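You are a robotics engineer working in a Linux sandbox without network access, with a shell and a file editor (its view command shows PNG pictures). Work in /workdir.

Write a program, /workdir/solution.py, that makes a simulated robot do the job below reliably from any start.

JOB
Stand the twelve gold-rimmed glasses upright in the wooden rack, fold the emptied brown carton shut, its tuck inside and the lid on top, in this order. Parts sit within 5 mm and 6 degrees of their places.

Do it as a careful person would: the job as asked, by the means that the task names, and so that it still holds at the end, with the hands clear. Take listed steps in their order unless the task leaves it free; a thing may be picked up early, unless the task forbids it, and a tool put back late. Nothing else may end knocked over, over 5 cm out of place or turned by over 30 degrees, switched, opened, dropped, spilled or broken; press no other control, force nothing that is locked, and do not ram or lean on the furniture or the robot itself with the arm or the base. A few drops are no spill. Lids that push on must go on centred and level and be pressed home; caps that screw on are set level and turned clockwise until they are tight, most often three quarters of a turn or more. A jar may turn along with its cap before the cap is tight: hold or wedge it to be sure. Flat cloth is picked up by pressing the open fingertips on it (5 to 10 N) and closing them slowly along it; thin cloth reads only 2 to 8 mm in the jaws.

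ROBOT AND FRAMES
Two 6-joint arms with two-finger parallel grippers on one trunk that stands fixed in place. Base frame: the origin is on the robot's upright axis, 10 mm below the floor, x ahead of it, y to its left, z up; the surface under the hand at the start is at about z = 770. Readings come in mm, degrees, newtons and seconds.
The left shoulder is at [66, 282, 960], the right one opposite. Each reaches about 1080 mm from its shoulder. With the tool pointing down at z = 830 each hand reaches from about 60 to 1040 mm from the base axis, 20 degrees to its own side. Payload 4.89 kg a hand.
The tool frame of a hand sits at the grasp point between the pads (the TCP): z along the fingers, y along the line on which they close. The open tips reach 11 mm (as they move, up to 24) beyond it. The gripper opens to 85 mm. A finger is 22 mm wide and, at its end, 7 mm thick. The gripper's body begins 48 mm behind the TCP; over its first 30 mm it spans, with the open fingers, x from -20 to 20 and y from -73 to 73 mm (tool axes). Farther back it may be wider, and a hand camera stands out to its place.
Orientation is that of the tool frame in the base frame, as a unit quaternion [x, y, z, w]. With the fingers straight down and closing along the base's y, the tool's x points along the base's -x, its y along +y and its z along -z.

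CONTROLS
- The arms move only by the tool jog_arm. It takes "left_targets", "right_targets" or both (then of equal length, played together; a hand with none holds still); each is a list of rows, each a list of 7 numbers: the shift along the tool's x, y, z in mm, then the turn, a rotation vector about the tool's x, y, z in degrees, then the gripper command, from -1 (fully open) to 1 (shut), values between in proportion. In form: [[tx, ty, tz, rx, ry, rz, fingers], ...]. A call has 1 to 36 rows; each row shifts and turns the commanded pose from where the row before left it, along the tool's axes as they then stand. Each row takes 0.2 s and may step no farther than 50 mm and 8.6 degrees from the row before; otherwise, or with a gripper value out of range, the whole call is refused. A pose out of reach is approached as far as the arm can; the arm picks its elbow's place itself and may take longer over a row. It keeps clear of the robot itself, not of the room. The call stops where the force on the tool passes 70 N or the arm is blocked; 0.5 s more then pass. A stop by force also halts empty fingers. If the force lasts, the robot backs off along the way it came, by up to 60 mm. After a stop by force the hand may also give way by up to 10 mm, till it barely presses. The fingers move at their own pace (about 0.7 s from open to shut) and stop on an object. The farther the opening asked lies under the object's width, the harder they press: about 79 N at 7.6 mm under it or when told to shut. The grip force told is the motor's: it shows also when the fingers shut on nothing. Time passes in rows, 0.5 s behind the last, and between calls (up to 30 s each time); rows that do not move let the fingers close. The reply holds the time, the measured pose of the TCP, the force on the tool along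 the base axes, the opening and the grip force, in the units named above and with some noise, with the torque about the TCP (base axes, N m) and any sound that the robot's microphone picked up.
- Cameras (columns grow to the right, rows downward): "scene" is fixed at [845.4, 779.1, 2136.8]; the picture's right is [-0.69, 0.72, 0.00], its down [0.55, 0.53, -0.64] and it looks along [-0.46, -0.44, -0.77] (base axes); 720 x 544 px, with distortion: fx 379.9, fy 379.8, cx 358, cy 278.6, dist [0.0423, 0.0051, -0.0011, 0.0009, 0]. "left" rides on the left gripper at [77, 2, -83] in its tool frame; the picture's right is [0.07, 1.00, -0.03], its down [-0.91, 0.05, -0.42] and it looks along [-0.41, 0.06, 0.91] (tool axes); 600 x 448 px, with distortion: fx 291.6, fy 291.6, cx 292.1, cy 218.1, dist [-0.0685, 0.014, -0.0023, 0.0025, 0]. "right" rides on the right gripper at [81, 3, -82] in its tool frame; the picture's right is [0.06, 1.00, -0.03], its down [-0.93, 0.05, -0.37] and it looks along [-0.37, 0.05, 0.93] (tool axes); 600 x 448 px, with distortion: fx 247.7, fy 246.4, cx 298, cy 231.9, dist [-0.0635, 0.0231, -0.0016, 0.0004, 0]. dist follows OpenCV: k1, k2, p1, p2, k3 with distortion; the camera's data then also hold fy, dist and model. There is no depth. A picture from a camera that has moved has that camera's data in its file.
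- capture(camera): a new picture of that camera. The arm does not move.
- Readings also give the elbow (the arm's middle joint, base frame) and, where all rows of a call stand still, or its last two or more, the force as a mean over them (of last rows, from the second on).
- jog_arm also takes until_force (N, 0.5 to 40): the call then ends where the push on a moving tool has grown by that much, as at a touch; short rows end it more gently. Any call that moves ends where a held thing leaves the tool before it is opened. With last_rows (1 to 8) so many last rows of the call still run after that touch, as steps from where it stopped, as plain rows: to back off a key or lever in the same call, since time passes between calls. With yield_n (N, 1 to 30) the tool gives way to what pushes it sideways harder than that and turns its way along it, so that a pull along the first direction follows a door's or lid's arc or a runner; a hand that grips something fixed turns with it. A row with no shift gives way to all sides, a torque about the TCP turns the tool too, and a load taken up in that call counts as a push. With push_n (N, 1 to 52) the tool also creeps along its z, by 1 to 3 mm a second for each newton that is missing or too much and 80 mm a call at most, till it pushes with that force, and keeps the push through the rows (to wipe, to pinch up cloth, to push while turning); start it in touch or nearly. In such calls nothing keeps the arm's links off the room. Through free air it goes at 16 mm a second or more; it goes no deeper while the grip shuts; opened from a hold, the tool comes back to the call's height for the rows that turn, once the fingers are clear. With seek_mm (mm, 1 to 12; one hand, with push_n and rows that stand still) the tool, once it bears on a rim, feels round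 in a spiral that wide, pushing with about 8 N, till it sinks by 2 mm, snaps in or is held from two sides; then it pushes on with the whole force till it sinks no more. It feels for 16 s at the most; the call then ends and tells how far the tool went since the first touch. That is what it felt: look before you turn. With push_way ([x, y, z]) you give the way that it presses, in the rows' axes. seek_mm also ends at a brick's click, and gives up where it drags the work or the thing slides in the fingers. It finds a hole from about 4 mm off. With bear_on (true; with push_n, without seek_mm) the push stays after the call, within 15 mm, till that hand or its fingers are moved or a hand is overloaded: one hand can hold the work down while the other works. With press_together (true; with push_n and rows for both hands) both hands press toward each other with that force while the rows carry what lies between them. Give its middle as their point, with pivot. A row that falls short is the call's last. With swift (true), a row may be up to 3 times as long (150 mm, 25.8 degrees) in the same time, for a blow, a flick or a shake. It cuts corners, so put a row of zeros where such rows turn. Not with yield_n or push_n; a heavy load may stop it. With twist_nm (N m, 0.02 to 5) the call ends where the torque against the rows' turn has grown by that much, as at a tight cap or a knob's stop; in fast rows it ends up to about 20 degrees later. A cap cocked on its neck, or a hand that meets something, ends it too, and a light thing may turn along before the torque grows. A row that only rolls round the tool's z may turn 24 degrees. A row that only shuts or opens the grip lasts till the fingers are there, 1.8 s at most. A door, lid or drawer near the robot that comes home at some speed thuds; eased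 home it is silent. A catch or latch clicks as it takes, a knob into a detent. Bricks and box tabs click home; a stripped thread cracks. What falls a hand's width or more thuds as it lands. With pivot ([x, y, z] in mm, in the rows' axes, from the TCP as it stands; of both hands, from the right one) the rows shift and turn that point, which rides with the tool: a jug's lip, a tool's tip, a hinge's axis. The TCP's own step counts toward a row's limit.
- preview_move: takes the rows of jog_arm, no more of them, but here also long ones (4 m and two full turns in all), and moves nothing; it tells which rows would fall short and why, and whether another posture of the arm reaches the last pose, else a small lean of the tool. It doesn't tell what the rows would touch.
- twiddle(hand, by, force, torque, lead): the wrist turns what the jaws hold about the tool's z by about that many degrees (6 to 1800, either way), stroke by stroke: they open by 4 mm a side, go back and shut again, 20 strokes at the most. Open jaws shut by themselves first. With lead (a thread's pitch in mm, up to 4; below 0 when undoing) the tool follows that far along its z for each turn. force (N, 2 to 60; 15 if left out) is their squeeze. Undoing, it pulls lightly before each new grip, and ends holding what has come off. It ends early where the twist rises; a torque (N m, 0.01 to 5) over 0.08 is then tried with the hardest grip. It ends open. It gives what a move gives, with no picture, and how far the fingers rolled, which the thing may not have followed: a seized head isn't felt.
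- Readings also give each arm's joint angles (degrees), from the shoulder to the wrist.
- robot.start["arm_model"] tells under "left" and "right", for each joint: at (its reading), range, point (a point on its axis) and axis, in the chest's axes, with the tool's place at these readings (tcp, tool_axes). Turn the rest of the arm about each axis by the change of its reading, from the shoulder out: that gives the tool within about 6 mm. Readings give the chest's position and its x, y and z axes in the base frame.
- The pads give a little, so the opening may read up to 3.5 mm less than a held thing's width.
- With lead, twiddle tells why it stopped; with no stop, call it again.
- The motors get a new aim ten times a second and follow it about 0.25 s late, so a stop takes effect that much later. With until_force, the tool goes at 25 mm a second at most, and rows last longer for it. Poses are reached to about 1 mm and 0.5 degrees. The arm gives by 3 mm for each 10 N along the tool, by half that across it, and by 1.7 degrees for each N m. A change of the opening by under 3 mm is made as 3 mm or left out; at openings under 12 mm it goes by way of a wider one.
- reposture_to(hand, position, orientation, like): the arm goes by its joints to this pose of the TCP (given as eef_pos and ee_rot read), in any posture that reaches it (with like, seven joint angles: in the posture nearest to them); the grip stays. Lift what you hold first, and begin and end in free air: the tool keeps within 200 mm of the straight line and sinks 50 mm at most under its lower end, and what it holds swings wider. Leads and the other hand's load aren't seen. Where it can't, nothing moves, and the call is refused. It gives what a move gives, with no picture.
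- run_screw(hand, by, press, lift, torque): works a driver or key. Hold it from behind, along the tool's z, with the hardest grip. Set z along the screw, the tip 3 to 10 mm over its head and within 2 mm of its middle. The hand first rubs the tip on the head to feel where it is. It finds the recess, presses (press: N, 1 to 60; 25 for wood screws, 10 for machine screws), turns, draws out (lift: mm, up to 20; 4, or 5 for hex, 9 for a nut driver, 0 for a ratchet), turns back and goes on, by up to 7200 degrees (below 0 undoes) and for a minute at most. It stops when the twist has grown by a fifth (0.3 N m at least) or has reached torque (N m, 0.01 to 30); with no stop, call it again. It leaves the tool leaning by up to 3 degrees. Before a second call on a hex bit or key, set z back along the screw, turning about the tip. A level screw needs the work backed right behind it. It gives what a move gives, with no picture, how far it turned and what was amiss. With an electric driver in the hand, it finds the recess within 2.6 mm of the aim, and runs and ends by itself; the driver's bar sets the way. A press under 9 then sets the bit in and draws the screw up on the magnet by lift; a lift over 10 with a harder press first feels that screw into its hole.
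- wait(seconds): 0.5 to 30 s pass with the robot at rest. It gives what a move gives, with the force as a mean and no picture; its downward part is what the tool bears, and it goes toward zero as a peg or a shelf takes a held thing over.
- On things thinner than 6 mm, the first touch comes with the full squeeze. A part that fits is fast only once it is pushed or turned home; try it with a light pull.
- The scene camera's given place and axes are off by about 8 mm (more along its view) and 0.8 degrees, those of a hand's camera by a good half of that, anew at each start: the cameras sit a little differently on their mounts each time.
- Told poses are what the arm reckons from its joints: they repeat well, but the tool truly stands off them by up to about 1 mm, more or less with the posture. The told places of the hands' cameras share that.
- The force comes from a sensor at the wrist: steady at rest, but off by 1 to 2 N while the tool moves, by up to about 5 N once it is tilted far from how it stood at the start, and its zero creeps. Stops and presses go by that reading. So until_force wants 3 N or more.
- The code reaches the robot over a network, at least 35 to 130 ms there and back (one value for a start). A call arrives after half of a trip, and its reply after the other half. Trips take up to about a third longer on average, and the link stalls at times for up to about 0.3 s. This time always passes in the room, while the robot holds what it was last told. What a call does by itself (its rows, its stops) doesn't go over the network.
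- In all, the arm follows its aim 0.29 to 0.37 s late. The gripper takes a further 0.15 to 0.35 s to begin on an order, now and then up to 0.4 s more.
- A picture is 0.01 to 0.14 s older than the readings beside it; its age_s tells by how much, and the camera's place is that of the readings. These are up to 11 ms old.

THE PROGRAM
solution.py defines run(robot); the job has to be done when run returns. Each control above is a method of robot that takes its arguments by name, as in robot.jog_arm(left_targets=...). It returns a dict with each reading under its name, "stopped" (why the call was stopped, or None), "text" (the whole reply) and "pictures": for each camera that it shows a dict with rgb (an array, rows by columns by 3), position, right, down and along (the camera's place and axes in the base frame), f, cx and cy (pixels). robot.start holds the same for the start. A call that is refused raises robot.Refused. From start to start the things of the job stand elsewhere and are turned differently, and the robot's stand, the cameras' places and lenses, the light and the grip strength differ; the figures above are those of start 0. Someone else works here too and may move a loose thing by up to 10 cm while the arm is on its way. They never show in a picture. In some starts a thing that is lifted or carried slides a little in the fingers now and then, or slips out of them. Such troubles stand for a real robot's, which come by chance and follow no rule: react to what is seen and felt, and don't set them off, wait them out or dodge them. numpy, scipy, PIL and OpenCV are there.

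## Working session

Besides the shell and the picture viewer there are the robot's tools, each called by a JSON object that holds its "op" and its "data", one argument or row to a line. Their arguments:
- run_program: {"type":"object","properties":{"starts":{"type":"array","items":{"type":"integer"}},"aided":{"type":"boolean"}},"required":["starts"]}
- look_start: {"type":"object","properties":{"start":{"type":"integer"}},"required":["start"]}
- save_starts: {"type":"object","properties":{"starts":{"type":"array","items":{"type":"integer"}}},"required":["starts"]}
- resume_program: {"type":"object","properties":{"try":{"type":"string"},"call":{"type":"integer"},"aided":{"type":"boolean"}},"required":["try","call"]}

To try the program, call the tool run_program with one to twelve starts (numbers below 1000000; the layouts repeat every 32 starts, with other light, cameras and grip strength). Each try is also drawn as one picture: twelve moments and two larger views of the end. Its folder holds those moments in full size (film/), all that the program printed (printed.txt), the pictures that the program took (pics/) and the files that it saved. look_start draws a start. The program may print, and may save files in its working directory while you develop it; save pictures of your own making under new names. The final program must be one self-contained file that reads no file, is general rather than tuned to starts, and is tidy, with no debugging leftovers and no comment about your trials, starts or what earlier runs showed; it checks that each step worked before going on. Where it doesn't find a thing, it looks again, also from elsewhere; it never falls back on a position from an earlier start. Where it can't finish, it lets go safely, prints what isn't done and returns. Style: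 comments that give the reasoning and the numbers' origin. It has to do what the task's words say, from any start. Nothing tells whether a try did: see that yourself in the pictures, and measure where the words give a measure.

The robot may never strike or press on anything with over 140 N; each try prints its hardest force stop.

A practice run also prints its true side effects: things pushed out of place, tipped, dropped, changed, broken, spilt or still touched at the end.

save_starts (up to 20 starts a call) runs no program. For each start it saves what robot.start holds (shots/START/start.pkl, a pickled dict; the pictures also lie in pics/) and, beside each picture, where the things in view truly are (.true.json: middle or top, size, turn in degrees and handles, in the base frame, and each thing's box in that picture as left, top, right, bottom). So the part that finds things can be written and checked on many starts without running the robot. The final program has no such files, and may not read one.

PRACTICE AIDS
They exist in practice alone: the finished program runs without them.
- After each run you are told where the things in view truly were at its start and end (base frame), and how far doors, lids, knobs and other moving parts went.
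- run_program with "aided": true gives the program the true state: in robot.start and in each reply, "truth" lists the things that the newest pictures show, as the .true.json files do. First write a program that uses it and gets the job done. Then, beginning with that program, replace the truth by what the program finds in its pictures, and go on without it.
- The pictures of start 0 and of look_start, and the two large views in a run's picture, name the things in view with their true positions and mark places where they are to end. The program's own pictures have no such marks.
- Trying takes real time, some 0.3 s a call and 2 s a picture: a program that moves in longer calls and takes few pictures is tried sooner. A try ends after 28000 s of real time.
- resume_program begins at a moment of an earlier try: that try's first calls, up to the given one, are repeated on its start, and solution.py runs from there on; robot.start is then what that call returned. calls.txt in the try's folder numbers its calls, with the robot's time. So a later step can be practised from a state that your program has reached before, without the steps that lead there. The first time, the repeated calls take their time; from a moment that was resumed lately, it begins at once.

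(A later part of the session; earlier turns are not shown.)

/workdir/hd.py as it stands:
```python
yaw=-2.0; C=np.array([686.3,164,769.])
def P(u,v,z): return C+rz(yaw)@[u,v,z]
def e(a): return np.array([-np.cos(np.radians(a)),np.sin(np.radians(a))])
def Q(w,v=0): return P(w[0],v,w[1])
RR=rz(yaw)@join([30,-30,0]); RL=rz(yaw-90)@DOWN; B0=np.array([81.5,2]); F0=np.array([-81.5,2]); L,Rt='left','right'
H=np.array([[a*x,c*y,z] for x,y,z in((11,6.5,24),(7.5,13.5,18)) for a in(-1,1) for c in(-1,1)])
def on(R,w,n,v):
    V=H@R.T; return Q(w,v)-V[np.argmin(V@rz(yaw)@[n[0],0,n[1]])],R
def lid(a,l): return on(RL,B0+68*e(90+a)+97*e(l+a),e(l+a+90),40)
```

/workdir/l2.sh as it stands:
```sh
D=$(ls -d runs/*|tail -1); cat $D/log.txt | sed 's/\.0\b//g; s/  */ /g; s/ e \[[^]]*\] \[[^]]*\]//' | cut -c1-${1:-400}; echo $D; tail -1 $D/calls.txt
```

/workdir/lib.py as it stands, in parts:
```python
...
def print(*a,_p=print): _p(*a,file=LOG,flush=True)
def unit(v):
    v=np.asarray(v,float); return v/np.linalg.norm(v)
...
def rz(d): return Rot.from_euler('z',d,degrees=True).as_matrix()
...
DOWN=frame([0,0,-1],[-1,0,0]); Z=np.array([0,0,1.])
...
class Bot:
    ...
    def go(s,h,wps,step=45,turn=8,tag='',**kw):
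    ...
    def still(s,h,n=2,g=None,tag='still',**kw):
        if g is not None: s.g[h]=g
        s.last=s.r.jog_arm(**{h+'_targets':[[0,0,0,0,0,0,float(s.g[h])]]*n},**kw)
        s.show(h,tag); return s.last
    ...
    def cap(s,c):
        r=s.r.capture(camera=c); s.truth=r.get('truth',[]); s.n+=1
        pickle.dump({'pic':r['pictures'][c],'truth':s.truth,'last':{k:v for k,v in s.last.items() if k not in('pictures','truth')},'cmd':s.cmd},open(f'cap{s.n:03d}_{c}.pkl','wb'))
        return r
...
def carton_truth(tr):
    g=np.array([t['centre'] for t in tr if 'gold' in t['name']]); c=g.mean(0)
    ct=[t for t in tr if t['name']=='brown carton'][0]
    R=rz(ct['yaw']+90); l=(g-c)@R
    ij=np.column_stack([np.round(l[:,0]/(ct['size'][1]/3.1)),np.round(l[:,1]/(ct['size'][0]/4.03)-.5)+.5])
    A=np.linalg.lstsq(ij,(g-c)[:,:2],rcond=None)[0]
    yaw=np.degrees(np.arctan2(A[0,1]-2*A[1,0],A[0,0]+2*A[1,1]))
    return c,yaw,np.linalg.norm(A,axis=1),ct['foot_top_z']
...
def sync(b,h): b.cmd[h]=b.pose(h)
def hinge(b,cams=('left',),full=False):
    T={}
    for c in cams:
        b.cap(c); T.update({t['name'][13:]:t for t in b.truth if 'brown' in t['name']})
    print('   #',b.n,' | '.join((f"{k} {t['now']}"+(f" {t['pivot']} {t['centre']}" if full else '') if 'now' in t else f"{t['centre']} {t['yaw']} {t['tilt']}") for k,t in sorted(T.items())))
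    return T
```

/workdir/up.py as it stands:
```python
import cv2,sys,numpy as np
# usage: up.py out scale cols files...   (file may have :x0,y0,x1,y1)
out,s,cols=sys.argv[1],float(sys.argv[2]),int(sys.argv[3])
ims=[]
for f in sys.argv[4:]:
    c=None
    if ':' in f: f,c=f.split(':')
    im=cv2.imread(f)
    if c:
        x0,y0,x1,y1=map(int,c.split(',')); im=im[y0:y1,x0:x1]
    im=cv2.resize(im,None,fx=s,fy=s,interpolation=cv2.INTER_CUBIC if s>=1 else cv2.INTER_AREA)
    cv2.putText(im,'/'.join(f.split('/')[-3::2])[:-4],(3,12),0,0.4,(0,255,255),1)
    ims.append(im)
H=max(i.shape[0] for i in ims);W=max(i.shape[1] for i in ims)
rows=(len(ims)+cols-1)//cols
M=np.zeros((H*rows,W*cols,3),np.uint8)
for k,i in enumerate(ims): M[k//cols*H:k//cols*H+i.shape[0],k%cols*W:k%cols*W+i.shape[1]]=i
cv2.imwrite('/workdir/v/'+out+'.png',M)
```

```bash
cd /workdir && sh l2.sh 200 | grep -v '^go'
```

```text
 # 1 [674, 155, 792] -89 0 | back wall 40.1 [753, 157, 762] [775, 158, 788] | lid 60 [796, 158, 813] [807, 159, 873]
still l t 8.7 [857.2 166.3 912.6] F [-0.21, -0.16, 0.14] gap 0 44.5 
still l t 12.8 [802.1 165.3 925.9] F [-0.05, -0.07, 0.02] gap 0 43.6 
 # 2 [674, 155, 792] -89 0 | back wall 40.1 | lid 45.4
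still l t 17.5 [858.1 166.6 913.8] F [-0.43, -0.11, 0.07] gap 0 44.1 
 # 3 [674, 155, 792] -89 0 | back wall 40.1 | lid 45.4
still l t 22.4 [777.9 164.9 920.6] F [-0.05, -0.21, 0.2] gap 0 43.9 
 # 4 [674, 155, 792] -89 0 | back wall 40 | lid 31.3
still l t 28.1 [857.8 166.2 914.1] F [-0.36, -0.35, 0.24] gap 0 44 
 # 5 [674, 155, 792] -89 0 | back wall 40 | lid 60.7
still l t 33.8 [756.2 164. 909.7] F [-0.04, 0.13, 0.36] gap 0 44.6 
 # 6 [674, 155, 792] -89 0 | back wall 40 | lid 16.6
still l t 40.5 [858.2 166.4 914.5] F [-0.37, -0.2, 0.22] gap 0 43.9 
 # 7 [674, 155, 792] -89 0 | back wall 40 | lid 51.2
still l t 47 [731. 166.7 898.8] F [0.07, -0.24, 0.24] gap 0 44.2 
 # 8 [674, 155, 792] -89 0 | back wall 40 | lid 0.8
still l t 54.8 [858.4 166.5 914.4] F [-0.4, -0.26, 0.29] gap 0 43.6 
 # 9 [674, 155, 792] -89 0 | back wall 40 | lid 23.9
still l t 62.2 [711.9 166.4 892.2] F [0.25, -0.08, 0.25] gap 0 43.8 
 # 10 [674, 155, 792] -89 0 | back wall 30.8 | lid -0
still l t 66.2 [747.9 163.6 895.1] F [-0.34, 0, 0.33] gap 0 44.5 
 # 11 [674, 155, 792] -89 0 | back wall 30.8 | lid 4.9
still l t 70.3 [694.2 165.9 881.5] F [0.09, -0.1, 0.37] gap 0 44 
 # 12 [674, 155, 792] -89 0 | back wall 20.4 | lid -0
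still l t 75.2 [747.6 163.4 895.1] F [-0.38, -0.02, 0.09] gap 0 44.1 
 # 13 [674, 155, 792] -89 0 | back wall 20.4 | lid 0
still l t 79.9 [679.4 166. 868.7] F [-0.2, -0.06, 0.23] gap 0 44.4 
 # 14 [674, 155, 792] -89 0 | back wall 10.2 | lid -0
still l t 85.8 [747.6 163.7 894.3] F [-0.47, 0.07, 0.32] gap 0 44.1 
 # 15 [674, 155, 792] -89 0 | back wall 38.3 | lid 8
still l t 91.3 [666. 165.6 853.6] F [-0.01, -0.27, 0.47] gap 0 44.6 
 # 16 [674, 155, 792] -89 0 | back wall -0 | lid -0
still l t 98.2 [748. 163.2 894.8] F [-0.27, -0.01, 0.33] gap 0 44.4 
 # 17 [674, 155, 792] -89 0 | back wall 38.4 | lid 8.3
 # 18 [674, 155, 792] -89 0 | back wall 38.5 | lid 8.1
runs/032_start9
55 128.9 s capture
```

```bash
cd /workdir && cat > e18.py <<'E'
yaw=1.4; C=np.array([674,155.4,760.]); sc=0.98
def lid(a,l): return on(RL,sc*(B0+68*e(90+a)+97*e(l+a)),e(l+a+90),0)
def run(robot):
    b=Bot(robot); b.g={L:1,Rt:-1}
    for a in (30,20,15):
        b.go(L,[lid(x,0) for x in np.linspace(45,a,int((45-a)/3))]); hinge(b,(L,))
        b.go(L,[lid(x,0) for x in np.linspace(a,45,int((45-a)/2))]); hinge(b,(L,))
    b.go(L,[lid(x,0) for x in np.linspace(45,0,15)]); hinge(b,(L,))
    for a in (2,5,10,15,20,30,45,60):
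        b.go(L,[lid(a,0)],step=2); print('to',a); hinge(b,(L,))
E
cat lib.py hd.py e18.py > solution.py
```

```text
(no output)
```

{"op": "resume_program", "data": {
  "try": "runs/032_start9",
  "call": 55,
  "aided": true
}}

```text
start 9: the program ran to its end; ended at 170 s after 30 calls; force stops 0; side effects: dozen carton lid is still touched; picture: runs/033_start9/film.png
truly, at the start (base frame, mm): wooden glass rack middle [593.0, -119.0, 769.0], turned -89.0 degrees; gold-rimmed shot glass middle [724.0, 232.0, 793.0], turned -89.0 degrees; gold-rimmed shot glass middle [725.0, 182.0, 793.0], turned -89.0 degrees; gold-rimmed shot glass middle [726.0, 131.0, 793.0], turned -89.0 degrees; gold-rimmed shot glass middle [728.0, 81.0, 793.0], turned -89.0 degrees; gold-rimmed shot glass middle [672.0, 231.0, 793.0], turned -89.0 degrees; gold-rimmed shot glass middle [673.0, 180.0, 793.0], turned -89.0 degrees; gold-rimmed shot glass middle [675.0, 130.0, 793.0], turned -89.0 degrees; gold-rimmed shot glass middle [676.0, 80.0, 793.0], turned -89.0 degrees; gold-rimmed shot glass middle [620.0, 229.0, 793.0], turned -89.0 degrees; gold-rimmed shot glass middle [622.0, 179.0, 793.0], turned -89.0 degrees; gold-rimmed shot glass middle [623.0, 129.0, 793.0], turned -89.0 degrees; gold-rimmed shot glass middle [624.0, 79.0, 793.0], turned -89.0 degrees; brown carton middle [674.0, 155.0, 792.0], turned -89.0 degrees; kitchen scale tare button middle [505.0, 349.0, 780.0], slid to -0.0 (shut 0.0, open 2.0); kitchen scale middle [562.0, 434.0, 769.0], turned -67.0 degrees
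truly, at the end (base frame, mm): wooden glass rack middle [593.0, -119.0, 769.0], turned -89.0 degrees; gold-rimmed shot glass middle [725.0, 182.0, 793.0], turned -89.0 degrees; gold-rimmed shot glass middle [726.0, 131.0, 793.0], turned -89.0 degrees; gold-rimmed shot glass middle [728.0, 81.0, 793.0], turned -89.0 degrees; gold-rimmed shot glass middle [672.0, 231.0, 793.0], turned -89.0 degrees; gold-rimmed shot glass middle [673.0, 180.0, 793.0], turned -89.0 degrees; gold-rimmed shot glass middle [674.0, 130.0, 793.0], turned -89.0 degrees; gold-rimmed shot glass middle [676.0, 80.0, 793.0], turned -89.0 degrees; gold-rimmed shot glass middle [620.0, 229.0, 793.0], turned -89.0 degrees; gold-rimmed shot glass middle [621.0, 179.0, 793.0], turned -89.0 degrees; gold-rimmed shot glass middle [623.0, 129.0, 793.0], turned -89.0 degrees; gold-rimmed shot glass middle [624.0, 79.0, 793.0], turned -89.0 degrees; brown carton middle [674.0, 155.0, 792.0], turned -89.0 degrees; brown carton lid middle [774.0, 158.0, 862.0], turned to 15.7 degrees (shut 0.0, open 100.0); brown carton back wall middle [778.0, 158.0, 785.0], turned to 46.6 degrees (shut 0.0, open 90.0); brown carton front wall middle [562.0, 152.0, 762.0], turned to 90.0 degrees (shut 0.0, open 90.0)
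truly, parts that move: kitchen scale tare button slides from 0 (shut) to 2 (open) mm: -0 at the start, -0 to -0 on the way, -0 at the end; brown carton lid turns from 0 (shut) to 100 (open) degrees: 60 at the start, -0 to 60.7 on the way, 15.7 at the end; brown carton back wall turns from 0 (shut) to 90 (open) degrees: 40.1 at the start, 0 to 46.6 on the way, 46.6 at the end; brown carton front wall turns from 0 (shut) to 90 (open) degrees: 90 at the start, 90 to 90 on the way, 90 at the end
```

```bash
cd /workdir && sh l2.sh 200 | grep -v '^go'
```

```text
 # 1 [674, 155, 792] -89 0 | back wall 30.1 | lid -0
 # 2 [674, 155, 792] -89 0 | back wall 36.1 | lid 6.3
 # 3 [674, 155, 792] -89 0 | back wall 19.7 | lid -0
 # 4 [674, 155, 792] -89 0 | back wall 35.9 | lid 6.1
 # 5 [674, 155, 792] -89 0 | back wall 14.7 | lid -0
 # 6 [674, 155, 792] -89 0 | back wall 36.4 | lid 6.5
 # 7 [674, 155, 792] -89 0 | back wall -0 | lid -0
to 2
 # 8 [674, 155, 792] -89 0 | back wall 1.2 | lid -0
to 5
 # 9 [674, 155, 792] -89 0 | back wall 4.4 | lid -0
to 10
 # 10 [674, 155, 792] -89 0 | back wall 9.4 | lid -0
to 15
 # 11 [674, 155, 792] -89 0 | back wall 14 | lid -0
to 20
 # 12 [674, 155, 792] -89 0 | back wall 19 | lid -0
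to 30
 # 13 [674, 155, 792] -89 0 | back wall 28.8 | lid 0.5
to 45
 # 14 [674, 155, 792] -89 0 | back wall 38.2 | lid 7.7
to 60
 # 15 [674, 155, 792] -89 0 | back wall 46.6 | lid 15.7
runs/033_start9
85 169.5 s capture
```

```bash
cd /workdir && cat > e19.py <<'E'
yaw=1.4; C=np.array([674,155.4,760.]); sc=0.98
def lid(a,l): return on(RL,sc*(B0+68*e(90+a)+97*e(l+a)),e(l+a+90),0)
def run(robot):
    b=Bot(robot); b.g={L:1,Rt:-1}
    arc=[lid(x,0) for x in np.linspace(0,60,30)]+[lid(60,x) for x in np.linspace(3,66,22)]
    def shut(): b.go(L,arc[::-2]+arc[:1])
    def rel(tag): b.go(L,arc); robot.wait(seconds=3); print(tag); hinge(b,(L,))
    b.go(L,arc[30:]); robot.wait(seconds=3); hinge(b,(L,))
    shut(); rel('plain')
    shut()
    for k in range(4): robot.wait(seconds=30)
    rel('held')
    shut(); b.still(L,12,push_n=40); b.still(L,10,push_n=40); sync(b,L); rel('pressed')
    shut(); b.go(L,[on(RL,[74*sc,71*sc],[0,1],0)],step=8); b.still(L,12,push_n=20)
    sync(b,L); p=b.cmd[L][0]; b.go(L,[(p+[0,80,0],RL),(p+[0,-80,0],RL),(p,RL)],step=10,push_n=6); sync(b,L)
    b.go(L,[on(RL,[74*sc,72*sc],[0,1],0),lid(1,0)],step=8); rel('stroked')
    shut(); b.still(L,5,push_n=8); sync(b,L); p=b.cmd[L][0]
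    b.go(L,[(p+[-60,0,260],RL)],step=140,swift=True); print('swift'); hinge(b,(L,))
E
cat lib.py hd.py e19.py > solution.py
```

```text
(no output)
```

{"op": "resume_program", "data": {
  "try": "runs/033_start9",
  "call": 85,
  "aided": true
}}

```text
start 9: the program ran to its end; ended at 418 s after 37 calls; force stops 0; side effects: none; picture: runs/034_start9/film.png
truly, at the start (base frame, mm): wooden glass rack middle [593.0, -119.0, 769.0], turned -89.0 degrees; gold-rimmed shot glass middle [724.0, 232.0, 793.0], turned -89.0 degrees; gold-rimmed shot glass middle [725.0, 182.0, 793.0], turned -89.0 degrees; gold-rimmed shot glass middle [726.0, 131.0, 793.0], turned -89.0 degrees; gold-rimmed shot glass middle [728.0, 81.0, 793.0], turned -89.0 degrees; gold-rimmed shot glass middle [672.0, 231.0, 793.0], turned -89.0 degrees; gold-rimmed shot glass middle [673.0, 180.0, 793.0], turned -89.0 degrees; gold-rimmed shot glass middle [675.0, 130.0, 793.0], turned -89.0 degrees; gold-rimmed shot glass middle [676.0, 80.0, 793.0], turned -89.0 degrees; gold-rimmed shot glass middle [620.0, 229.0, 793.0], turned -89.0 degrees; gold-rimmed shot glass middle [622.0, 179.0, 793.0], turned -89.0 degrees; gold-rimmed shot glass middle [623.0, 129.0, 793.0], turned -89.0 degrees; gold-rimmed shot glass middle [624.0, 79.0, 793.0], turned -89.0 degrees; brown carton middle [674.0, 155.0, 792.0], turned -89.0 degrees; kitchen scale tare button middle [505.0, 349.0, 780.0], slid to -0.0 (shut 0.0, open 2.0); kitchen scale middle [562.0, 434.0, 769.0], turned -67.0 degrees
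truly, at the end (base frame, mm): wooden glass rack middle [593.0, -119.0, 769.0], turned -89.0 degrees; gold-rimmed shot glass middle [805.0, 263.0, 793.0], turned -88.0 degrees; gold-rimmed shot glass middle [807.0, 213.0, 793.0], turned -88.0 degrees; gold-rimmed shot glass middle [808.0, 163.0, 793.0], turned -88.0 degrees; gold-rimmed shot glass middle [809.0, 113.0, 793.0], turned -88.0 degrees; gold-rimmed shot glass middle [753.0, 262.0, 793.0], turned -88.0 degrees; gold-rimmed shot glass middle [755.0, 212.0, 793.0], turned -88.0 degrees; gold-rimmed shot glass middle [756.0, 162.0, 793.0], turned -88.0 degrees; gold-rimmed shot glass middle [758.0, 111.0, 793.0], turned -88.0 degrees; gold-rimmed shot glass middle [702.0, 261.0, 793.0], turned -88.0 degrees; gold-rimmed shot glass middle [703.0, 210.0, 793.0], turned -88.0 degrees; gold-rimmed shot glass middle [705.0, 160.0, 793.0], turned -88.0 degrees; gold-rimmed shot glass middle [706.0, 110.0, 793.0], turned -88.0 degrees; brown carton middle [756.0, 187.0, 792.0], turned -88.0 degrees; round tray middle [591.0, -466.0, 773.0], turned -123.0 degrees; brown carton slotted tuck middle [566.0, 181.0, 769.0], turned to 40.6 degrees (shut 0.0, open 80.0)
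truly, parts that move: kitchen scale tare button slides from 0 (shut) to 2 (open) mm: -0 at the start, -0 to -0 on the way, -0 at the end; brown carton lid turns from 0 (shut) to 100 (open) degrees: 8.1 at the start, -0 to 74.3 on the way, 74.3 at the end; brown carton back wall turns from 0 (shut) to 90 (open) degrees: 38.5 at the start, -0 to 90 on the way, 90 at the end; brown carton front wall turns from 0 (shut) to 90 (open) degrees: 90 at the start, 89.9 to 90 on the way, 90 at the end; brown carton top flap turns from 0 (shut) to 100 (open) degrees: 88.8 at the start, 88.8 to 91.1 on the way, 91.1 at the end; spare carton top flap turns from 0 (shut) to 100 (open) degrees: -0 at the start, -0 to -0 on the way, -0 at the end; brown carton slotted tuck turns from 0 (shut) to 80 (open) degrees: 40.1 at the start, 40.1 to 40.6 on the way, 40.6 at the end; spare carton lid turns from 0 (shut) to 100 (open) degrees: -0 at the start, -0 to -0 on the way, -0 at the end
```

```bash
cd /workdir && sh l2.sh 200 | grep -v '^go.*[0-9] $'
```

```text
 # 1 [674, 155, 792] -89 0 | back wall 76.5 | lid 37.6
go l t 184.4 [666.6 166.3 853.4] F [0.9, 0.3, 3.4] gap 0 44.4 {'heard': 'thud, thud'}
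plain
 # 2 [674, 155, 792] -89 0 | back wall 79.2 | lid 34.6
go l t 206 [666.8 166.4 853.3] F [0.8, 0, 4.6] gap 0 44.9 {'heard': 'thud, thud'}
held
 # 3 [673, 155, 792] -89 0 | back wall 77 | lid 37.3
go l t 349.9 [667.3 165.8 853.5] F [1.3, 0, 4.2] gap 0 45.3 {'heard': 'thud, thud'}
still l t 353 [667.4 165.4 852.8] F [-5.27, 2.5, 34.88] gap 0 44.9 
still l t 355.7 [667.8 165.2 852.8] F [-4.2, 2.22, 39.9] gap 0 44.7 
pressed
 # 4 [681, 156, 792] -89 0 | back wall 76.6 | lid 22.3
go l t 377.3 [670.4 165.6 852.9] F [8.7, 0, 37.2] gap 0 44.1 {'heard': 'thud, thud'}
still l t 383.4 [752.7 166.7 853. ] F [-4.7, -1.62, 21.81] gap 0 44.8 
stroked
 # 5 [756, 187, 792] -88 0 | back wall 90 | lid 74.3
still l t 416.9 [665.1 167.5 836.3] F [0.04, -0.01, 0.59] gap 0 44.5 
swift
 # 6 [756, 187, 792] -88 0 | slotted tuck 40.6
runs/034_start9
122 418.2 s capture
```

```bash
cd /workdir && sh l2.sh 160 | tail -18; cat runs/031_start0/calls.txt | tail -22 | tr '\n' ';'; cat > e20.py <<'E'
def run(robot):
    b=Bot(robot); b.g={L:1,Rt:1}
    b.still(L,5,push_n=8); sync(b,L); p,R=b.cmd[L]
    b.go(L,[(p+[0,0,140],R)],step=150,swift=True); print('swift'); hinge(b,(L,Rt),True)
E
cat lib.py hd.py e20.py > solution.py
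```

```text
go l t 367.6 [880.5 166.8 868.3] F [-0.1, 0.1, 0.7] gap 0 44 
pressed
 # 4 [681, 156, 792] -89 0 | back wall 76.6 | lid 22.3
go l t 377.3 [670.4 165.6 852.9] F [8.7, 0, 37.2] gap 0 44.1 {'heard': 'thud, thud'}
go l t 380.2 [752.4 166.7 853. ] F [-9.9, 0, 38.9] gap 0 44.6 
still l t 383.4 [752.7 166.7 853. ] F [-4.7, -1.62, 21.81] gap 0 44.8 
go l t 390.5 [752.2 166.6 853.4] F [0.1, -2, 6.4] gap 0 44.5 
go l t 393.6 [666.2 166.9 852.1] F [-0.1, 0.3, 0.7] gap 0 44.2 
go l t 405.5 [880.9 168.4 887.8] F [-0.4, 0, 0.2] gap 0 44.1 
stroked
 # 5 [756, 187, 792] -88 0 | back wall 90 | lid 74.3
go l t 415.2 [665. 166.6 851.3] F [-0.1, 0.1, 0.5] gap 0 44.5 
still l t 416.9 [665.1 167.5 836.3] F [0.04, -0.01, 0.59] gap 0 44.5 
go l t 418.2 [ 604.4 167.8 1095.7] F [0, -0.1, 0.3] gap 0 44.1 
swift
 # 6 [756, 187, 792] -88 0 | slotted tuck 40.6
runs/034_start9
122 418.2 s capture
366 670.8 s capture;367 674.2 s jog_arm;368 675.8 s jog_arm;369 678.7 s jog_arm;370 682.4 s jog_arm;371 682.6 s capture;372 684.4 s jog_arm;373 685.8 s jog_arm;374 689.4 s jog_arm;375 689.5 s capture;376 695.1 s jog_arm;377 698.1 s jog_arm;378 699.7 s jog_arm;379 699.8 s capture;380 699.9 s capture;381 703.3 s jog_arm;382 704.9 s jog_arm;383 705.0 s capture;384 705.2 s capture;385 725.8 s wait;386 725.9 s capture;387 726.0 s capture;
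```

{"op": "resume_program", "data": {
  "try": "runs/031_start0",
  "call": 376,
  "aided": true
}}

```text
start 0: the program ran to its end; ended at 698 s after 4 calls; force stops 0; side effects: none; picture: runs/035_start0/film.png
truly, at the start (base frame, mm): wooden glass rack middle [694.0, -105.0, 778.0], turned -74.0 degrees; gold-rimmed shot glass middle [853.0, 236.0, 803.0], turned -93.0 degrees; gold-rimmed shot glass middle [850.0, 185.0, 803.0], turned -93.0 degrees; gold-rimmed shot glass middle [848.0, 134.0, 803.0], turned -93.0 degrees; gold-rimmed shot glass middle [845.0, 82.0, 803.0], turned -93.0 degrees; gold-rimmed shot glass middle [800.0, 239.0, 803.0], turned -93.0 degrees; gold-rimmed shot glass middle [798.0, 188.0, 803.0], turned -93.0 degrees; gold-rimmed shot glass middle [795.0, 136.0, 803.0], turned -93.0 degrees; gold-rimmed shot glass middle [792.0, 85.0, 803.0], turned -93.0 degrees; gold-rimmed shot glass middle [748.0, 242.0, 803.0], turned -93.0 degrees; gold-rimmed shot glass middle [745.0, 190.0, 803.0], turned -93.0 degrees; gold-rimmed shot glass middle [742.0, 139.0, 803.0], turned -93.0 degrees; gold-rimmed shot glass middle [739.0, 88.0, 803.0], turned -93.0 degrees; brown carton middle [796.0, 162.0, 802.0], turned -93.0 degrees; kitchen scale tare button middle [664.0, 374.0, 789.0], slid to -0.0 (shut 0.0, open 2.0); brown carton slotted tuck middle [604.0, 172.0, 782.0], turned to 40.0 degrees (shut 0.0, open 80.0)
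truly, at the end (base frame, mm): wooden glass rack middle [694.0, -106.0, 778.0], turned -74.0 degrees; gold-rimmed shot glass middle [687.0, -76.0, 809.0], turned -94.0 degrees; gold-rimmed shot glass middle [719.0, -196.0, 809.0], turned 65.0 degrees; gold-rimmed shot glass middle [645.0, -153.0, 809.0], turned -94.0 degrees; gold-rimmed shot glass middle [659.0, -212.0, 809.0], turned 70.0 degrees; gold-rimmed shot glass middle [702.0, -136.0, 809.0], turned 63.0 degrees; gold-rimmed shot glass middle [625.0, -93.0, 809.0], turned -94.0 degrees; gold-rimmed shot glass middle [780.0, -178.0, 809.0], turned 64.0 degrees; gold-rimmed shot glass middle [726.0, 0.0, 809.0], turned -94.0 degrees; gold-rimmed shot glass middle [611.0, -34.0, 809.0], turned -94.0 degrees; gold-rimmed shot glass middle [763.0, -118.0, 809.0], turned 65.0 degrees; gold-rimmed shot glass middle [666.0, -17.0, 809.0], turned -94.0 degrees; gold-rimmed shot glass middle [745.0, -58.0, 809.0], turned 68.0 degrees; brown carton middle [688.0, 168.0, 802.0], turned -88.0 degrees; brown carton slotted tuck middle [518.0, 161.0, 824.0], turned to 0.3 degrees (shut 0.0, open 80.0); brown carton top flap middle [526.0, 161.0, 797.0], turned to 40.9 degrees (shut 0.0, open 100.0)
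truly, parts that move: kitchen scale tare button slides from 0 (shut) to 2 (open) mm: -0 at the start, -0 to -0 on the way, -0 at the end; brown carton slotted tuck turns from 0 (shut) to 80 (open) degrees: 40 at the start, 0.3 to 40 on the way, 0.3 at the end; brown carton top flap turns from 0 (shut) to 100 (open) degrees: -0 at the start, -0 to 40.9 on the way, 40.9 at the end; brown carton front wall turns from 0 (shut) to 90 (open) degrees: 0.4 at the start, -0 to 0.4 on the way, -0 at the end; brown carton lid turns from 0 (shut) to 100 (open) degrees: -0 at the start, -0 to -0 on the way, -0 at the end
```

```bash
cd /workdir && sh l2.sh 200; python3 up.py a 0.8 2 $(ls runs/035_start0/pics/*.png | tail -2)
```

```text
still l t 696.9 [672. 218. 863.5] F [3.34, 0.62, 12.7] gap 0 68.6 
go l t 697.9 [670.5 217.8 998.5] F [0.3, 0.5, 0] gap 0 62.8 
swift
 # 2 [688, 168, 802] -88 0 | slotted tuck 0.3 [516, 161, 827] [524, 161, 832] | top flap 39 [542, 162, 781] [529, 161, 804]
runs/035_start0
380 698.2 s capture
```

View /workdir/v/a.png

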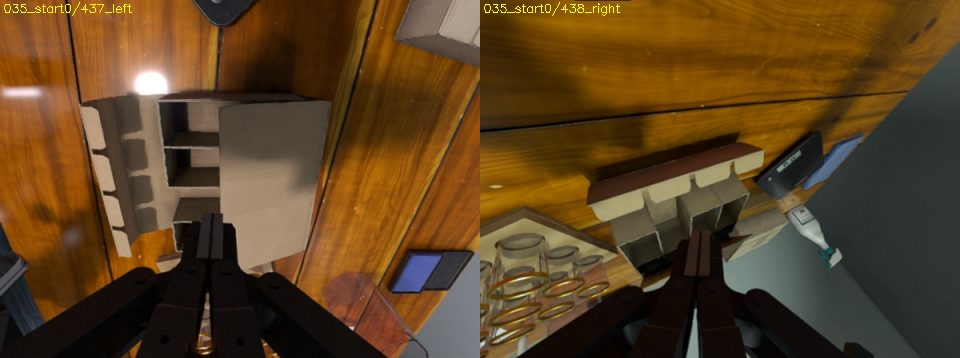

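```bash
cd /workdir && cat > e21.py <<'E'
yaw=2.; C=np.array([687.5,168,769.])
def run(robot):
    b=Bot(robot); b.g={L:1,Rt:1}
    b.still(L,8,push_n=48,bear_on=True)
    W=lambda d:[float(x) for x in RR.T@rz(yaw)@unit(d)]
    b.go(Rt,[on(RR,[-100,90],[0,1],-85)]); sync(b,Rt)
    b.go(Rt,[on(RR,[-78,74],[0,1],-85)],step=10); b.still(Rt,8,push_n=8,push_way=W([0,0,-1])); hinge(b,(Rt,),True)
    d=rz(yaw)@[0,170,0]
    p=b.cmd[Rt][0]; b.go(Rt,[(p+d,RR),(p,RR)],step=10,push_n=8,push_way=W([0,0,-1])); hinge(b,(Rt,),True)
    b.go(Rt,[(p+[-10,0,20],RR),(p+[-50,0,10],RR)],step=10); sync(b,Rt)
    def low(u):
        p=on(RR,[u,0],[-1,0],-85)[0]; p[2]=on(RR,[u,1.5],[0,1],-85)[0][2]; return p,RR
    b.go(Rt,[low(-125),low(-88)],step=10); b.still(Rt,10,push_n=8,push_way=W([1,0,0])); hinge(b,(Rt,),True)
    p=b.cmd[Rt][0]; b.go(Rt,[(p+d,RR),(p,RR)],step=10,push_n=7,push_way=W([1,0,0])); hinge(b,(Rt,),True)
    b.go(Rt,[(p+[-40,0,5],RR),(p+[-120,0,140],RR)],step=15)
    p=b.cmd[L][0]; b.go(L,[(p+25*Z,RL)],step=2);  b.go(L,[(p+120*Z,RL)],step=8); robot.wait(seconds=5); hinge(b,(L,Rt),True)
E
cat lib.py hd.py e21.py > solution.py
```

```text
(no output)
```

{"op": "resume_program", "data": {
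  "try": "runs/031_start0",
  "call": 376,
  "aided": true
}}

```text
start 0: the program ran to its end; ended at 744 s after 19 calls; force stops 0; side effects: none; picture: runs/036_start0/film.png
truly, at the start (base frame, mm): wooden glass rack middle [694.0, -105.0, 778.0], turned -74.0 degrees; gold-rimmed shot glass middle [853.0, 236.0, 803.0], turned -93.0 degrees; gold-rimmed shot glass middle [850.0, 185.0, 803.0], turned -93.0 degrees; gold-rimmed shot glass middle [848.0, 134.0, 803.0], turned -93.0 degrees; gold-rimmed shot glass middle [845.0, 82.0, 803.0], turned -93.0 degrees; gold-rimmed shot glass middle [800.0, 239.0, 803.0], turned -93.0 degrees; gold-rimmed shot glass middle [798.0, 188.0, 803.0], turned -93.0 degrees; gold-rimmed shot glass middle [795.0, 136.0, 803.0], turned -93.0 degrees; gold-rimmed shot glass middle [792.0, 85.0, 803.0], turned -93.0 degrees; gold-rimmed shot glass middle [748.0, 242.0, 803.0], turned -93.0 degrees; gold-rimmed shot glass middle [745.0, 190.0, 803.0], turned -93.0 degrees; gold-rimmed shot glass middle [742.0, 139.0, 803.0], turned -93.0 degrees; gold-rimmed shot glass middle [739.0, 88.0, 803.0], turned -93.0 degrees; brown carton middle [796.0, 162.0, 802.0], turned -93.0 degrees; kitchen scale tare button middle [664.0, 374.0, 789.0], slid to -0.0 (shut 0.0, open 2.0); brown carton slotted tuck middle [604.0, 172.0, 782.0], turned to 40.0 degrees (shut 0.0, open 80.0)
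truly, at the end (base frame, mm): wooden glass rack middle [694.0, -106.0, 778.0], turned -74.0 degrees; gold-rimmed shot glass middle [687.0, -76.0, 809.0], turned -94.0 degrees; gold-rimmed shot glass middle [719.0, -196.0, 809.0], turned 65.0 degrees; gold-rimmed shot glass middle [645.0, -153.0, 809.0], turned -94.0 degrees; gold-rimmed shot glass middle [659.0, -212.0, 809.0], turned 70.0 degrees; gold-rimmed shot glass middle [702.0, -136.0, 809.0], turned 63.0 degrees; gold-rimmed shot glass middle [625.0, -93.0, 809.0], turned -94.0 degrees; gold-rimmed shot glass middle [780.0, -178.0, 809.0], turned 64.0 degrees; gold-rimmed shot glass middle [726.0, 0.0, 809.0], turned -94.0 degrees; gold-rimmed shot glass middle [611.0, -34.0, 809.0], turned -94.0 degrees; gold-rimmed shot glass middle [763.0, -118.0, 809.0], turned 65.0 degrees; gold-rimmed shot glass middle [666.0, -17.0, 809.0], turned -94.0 degrees; gold-rimmed shot glass middle [745.0, -58.0, 809.0], turned 68.0 degrees; brown carton middle [688.0, 168.0, 802.0], turned -87.0 degrees; brown carton lid middle [748.0, 171.0, 861.0], turned to 0.0 degrees (shut 0.0, open 100.0); brown carton slotted tuck middle [504.0, 158.0, 811.0], turned to 0.4 degrees (shut 0.0, open 80.0)
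truly, parts that move: kitchen scale tare button slides from 0 (shut) to 2 (open) mm: -0 at the start, -0 to -0 on the way, -0 at the end; brown carton slotted tuck turns from 0 (shut) to 80 (open) degrees: 40 at the start, 0.4 to 40 on the way, 0.4 at the end; brown carton lid turns from 0 (shut) to 100 (open) degrees: -0 at the start, -0 to -0 on the way, 0 at the end; brown carton top flap turns from 0 (shut) to 100 (open) degrees: -0 at the start, -0 to 54 on the way, 54 at the end
```

```bash
cd /workdir && sh l2.sh 200; python3 up.py a 0.6 3 $(ls runs/036_start0/pics/*.png | tail -6)
```

```text
still l t 697.5 [674.2 217.9 862.4] F [0.05, 2.41, 45.79] gap 0 68.5 
go r t 700 [588.2 72.9 884.9] F [-0.5, -2.7, 0.2] gap 0 62.9 
go r t 701.4 [609.2 73.2 869.6] F [-1.1, -2.9, -0.1] gap 0 63.1 
still r t 703.8 [608.5 73.4 859.7] F [-1.79, -2.96, 5.03] gap 0 62.8 
 # 1 [692, 168, 802] -88 0 | lid -0 [773, 171, 839] [711, 168, 839] | top flap 0.4 [611, 164, 837] [637, 165, 837]
go r t 711.5 [607.9 74.4 858.8] F [-4.3, -0.3, 6.4] gap 0 63 
 # 2 [693, 167, 802] -88 0 | lid -0 [774, 171, 839] [712, 168, 839] | top flap 0 [612, 164, 837] [638, 165, 837]
go r t 714.1 [558.9 72.8 865.9] F [-0.6, -2.9, 0.1] gap 0 63.5 
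go r t 717.3 [581. 76.9 796.5] F [-1.1, -3, 0.1] gap 0 63 
still r t 720.1 [592.4 77.4 796.3] F [-1.19, -2.86, 0.03] gap 0 62.7 
 # 3 [693, 167, 802] -88 0 | lid -0 [774, 171, 839] [712, 168, 839] | top flap 0.4 [611, 164, 837] [638, 165, 837]
go r t 727.9 [595.3 78.3 796.3] F [-3.9, -1.4, 0.2] gap 0 68.7 
 # 4 [695, 168, 802] -87 0 | lid -0 [776, 172, 839] [713, 169, 839] | top flap 0.4 [613, 163, 837] [640, 165, 837]
go r t 731.6 [477.1 77.4 935.6] F [-0.3, -2.4, 0.1] gap 0 62.9 
go l t 735 [670.5 217.7 863.7] F [0.7, 0.3, -0.5] gap 0 62.8 
go l t 738.3 [671.2 218. 958.1] F [0.8, 0.6, -0.9] gap 0 63.3 
 # 6 [688, 168, 802] -87 0 | lid 0 [802, 174, 831] [748, 171, 861] | slotted tuck 0.4 [498, 158, 803] [504, 158, 811]
runs/036_start0
395 744.2 s capture
```

View /workdir/v/a.png

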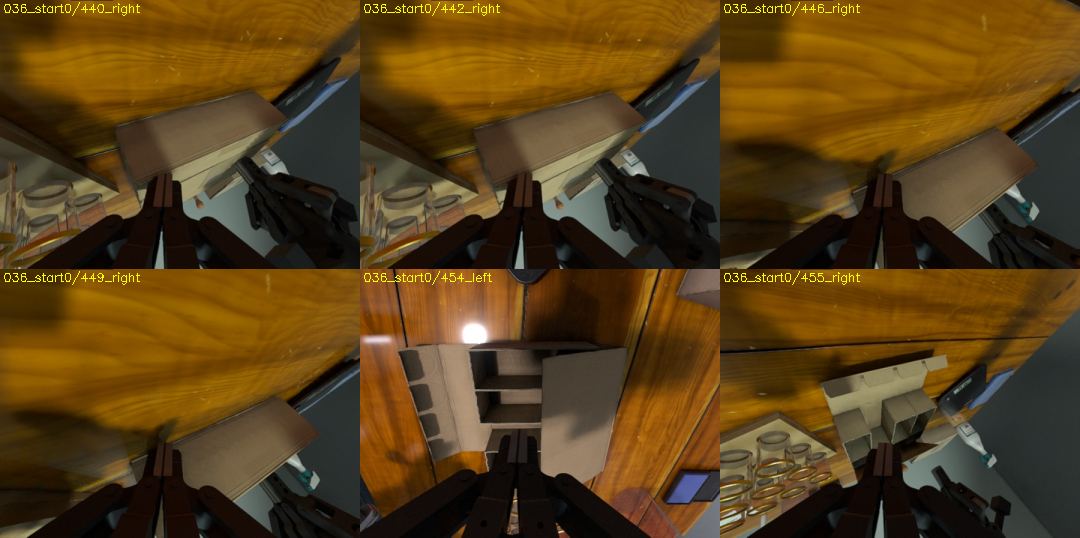

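```bash
cd /workdir && ls runs/032_start9/pics | grep png | tr '\n' ' '; ls runs/034_start9/pics | grep png | tr '\n' ' '; python3 up.py a 1.0 3 $(ls runs/032_start9/pics/*left.png | sed -n '2p;9p;17p') $(ls runs/034_start9/pics/*left.png | sed -n '2p') runs/030_start0/pics/393_left.png runs/031_start0/pics/436_left.png
```

```text
000_left.png 000_right.png 000_scene.png 004_left.png 009_left.png 012_left.png 016_left.png 020_left.png 024_left.png 028_left.png 032_left.png 036_left.png 041_left.png 045_left.png 049_left.png 052_left.png 056_left.png 060_left.png 064_left.png 068_left.png 071_left.png 108_left.png 111_left.png 118_left.png 131_left.png 140_left.png 150_left.png 155_left.png 
```

View /workdir/v/a.png

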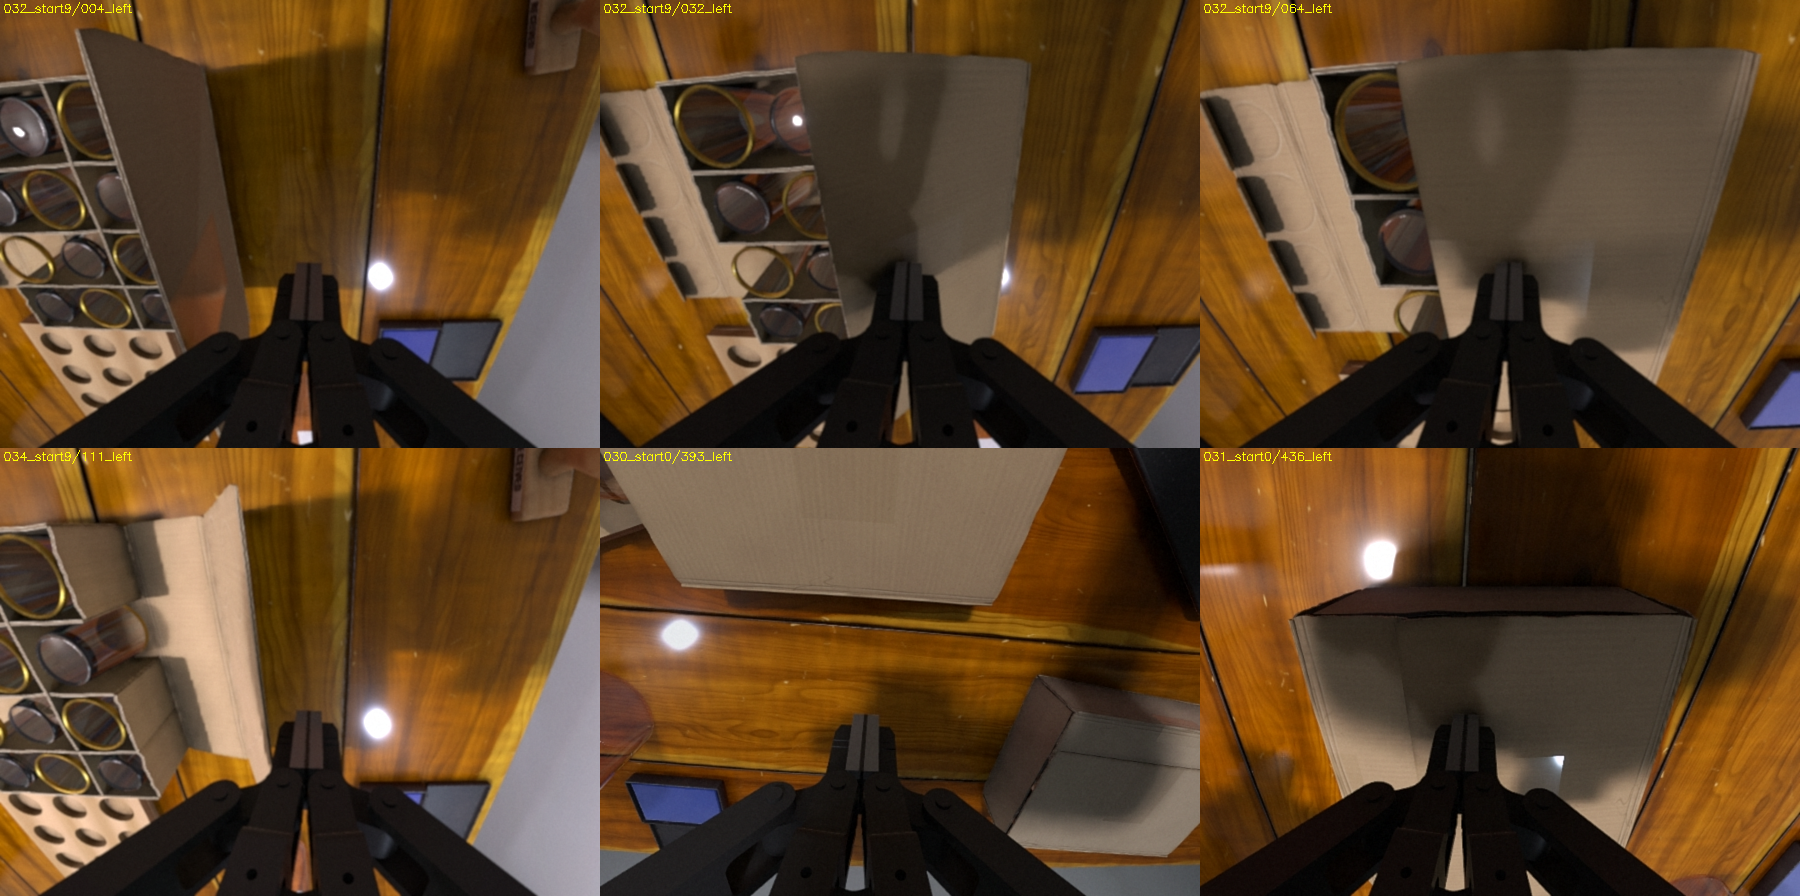

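```bash
cd /workdir && cat > e22.py <<'E'
def run(robot):
    global yaw,C
    b=Bot(robot)
    c,yaw,pitch,(z0,z1)=carton_truth(robot.start['truth']); sc=pitch[1]/51.3; C=np.r_[c[:2],z0]
    def lid(a,l): return on(RL,sc*(B0+68*e(90+a)+97*e(l+a)),e(l+a+90),50)
    def H():
        b.cap(L); T={t['name'][13:]:t.get('now') for t in b.truth if 'brown' in t['name']}; return T.get('back wall'),T.get('lid')
    st=[40,80]
    def to(a,l):
        n=int(max(abs(a-st[0]),abs(l-st[1]))/3)+2
        b.go(L,[lid(x,y) for x,y in np.linspace(st,[a,l],n)[1:]]); st[:]=a,l
    b.go(Rt,[([420,-350,1000],rz(-90)@DOWN)])
    p=lid(40,80)[0]
    b.go(L,[(np.r_[p[:2],z0+260],RL,1),(p,RL)]); sync(b,L)
    for l in (48,43,38,33,28,45,20,10,0):
        to(40,l); robot.wait(seconds=3); h=H(); to(40,70); robot.wait(seconds=2); print('##',l,h,H())
    to(40,0)
    for a in (25,20,15,10,25,0):
        to(a,0); robot.wait(seconds=3); h=H(); to(42,0); to(42,20); robot.wait(seconds=2); print('##',a,h,H()); to(42,0)
E
cat lib.py hd.py e22.py > solution.py
```

```text
(no output)
```

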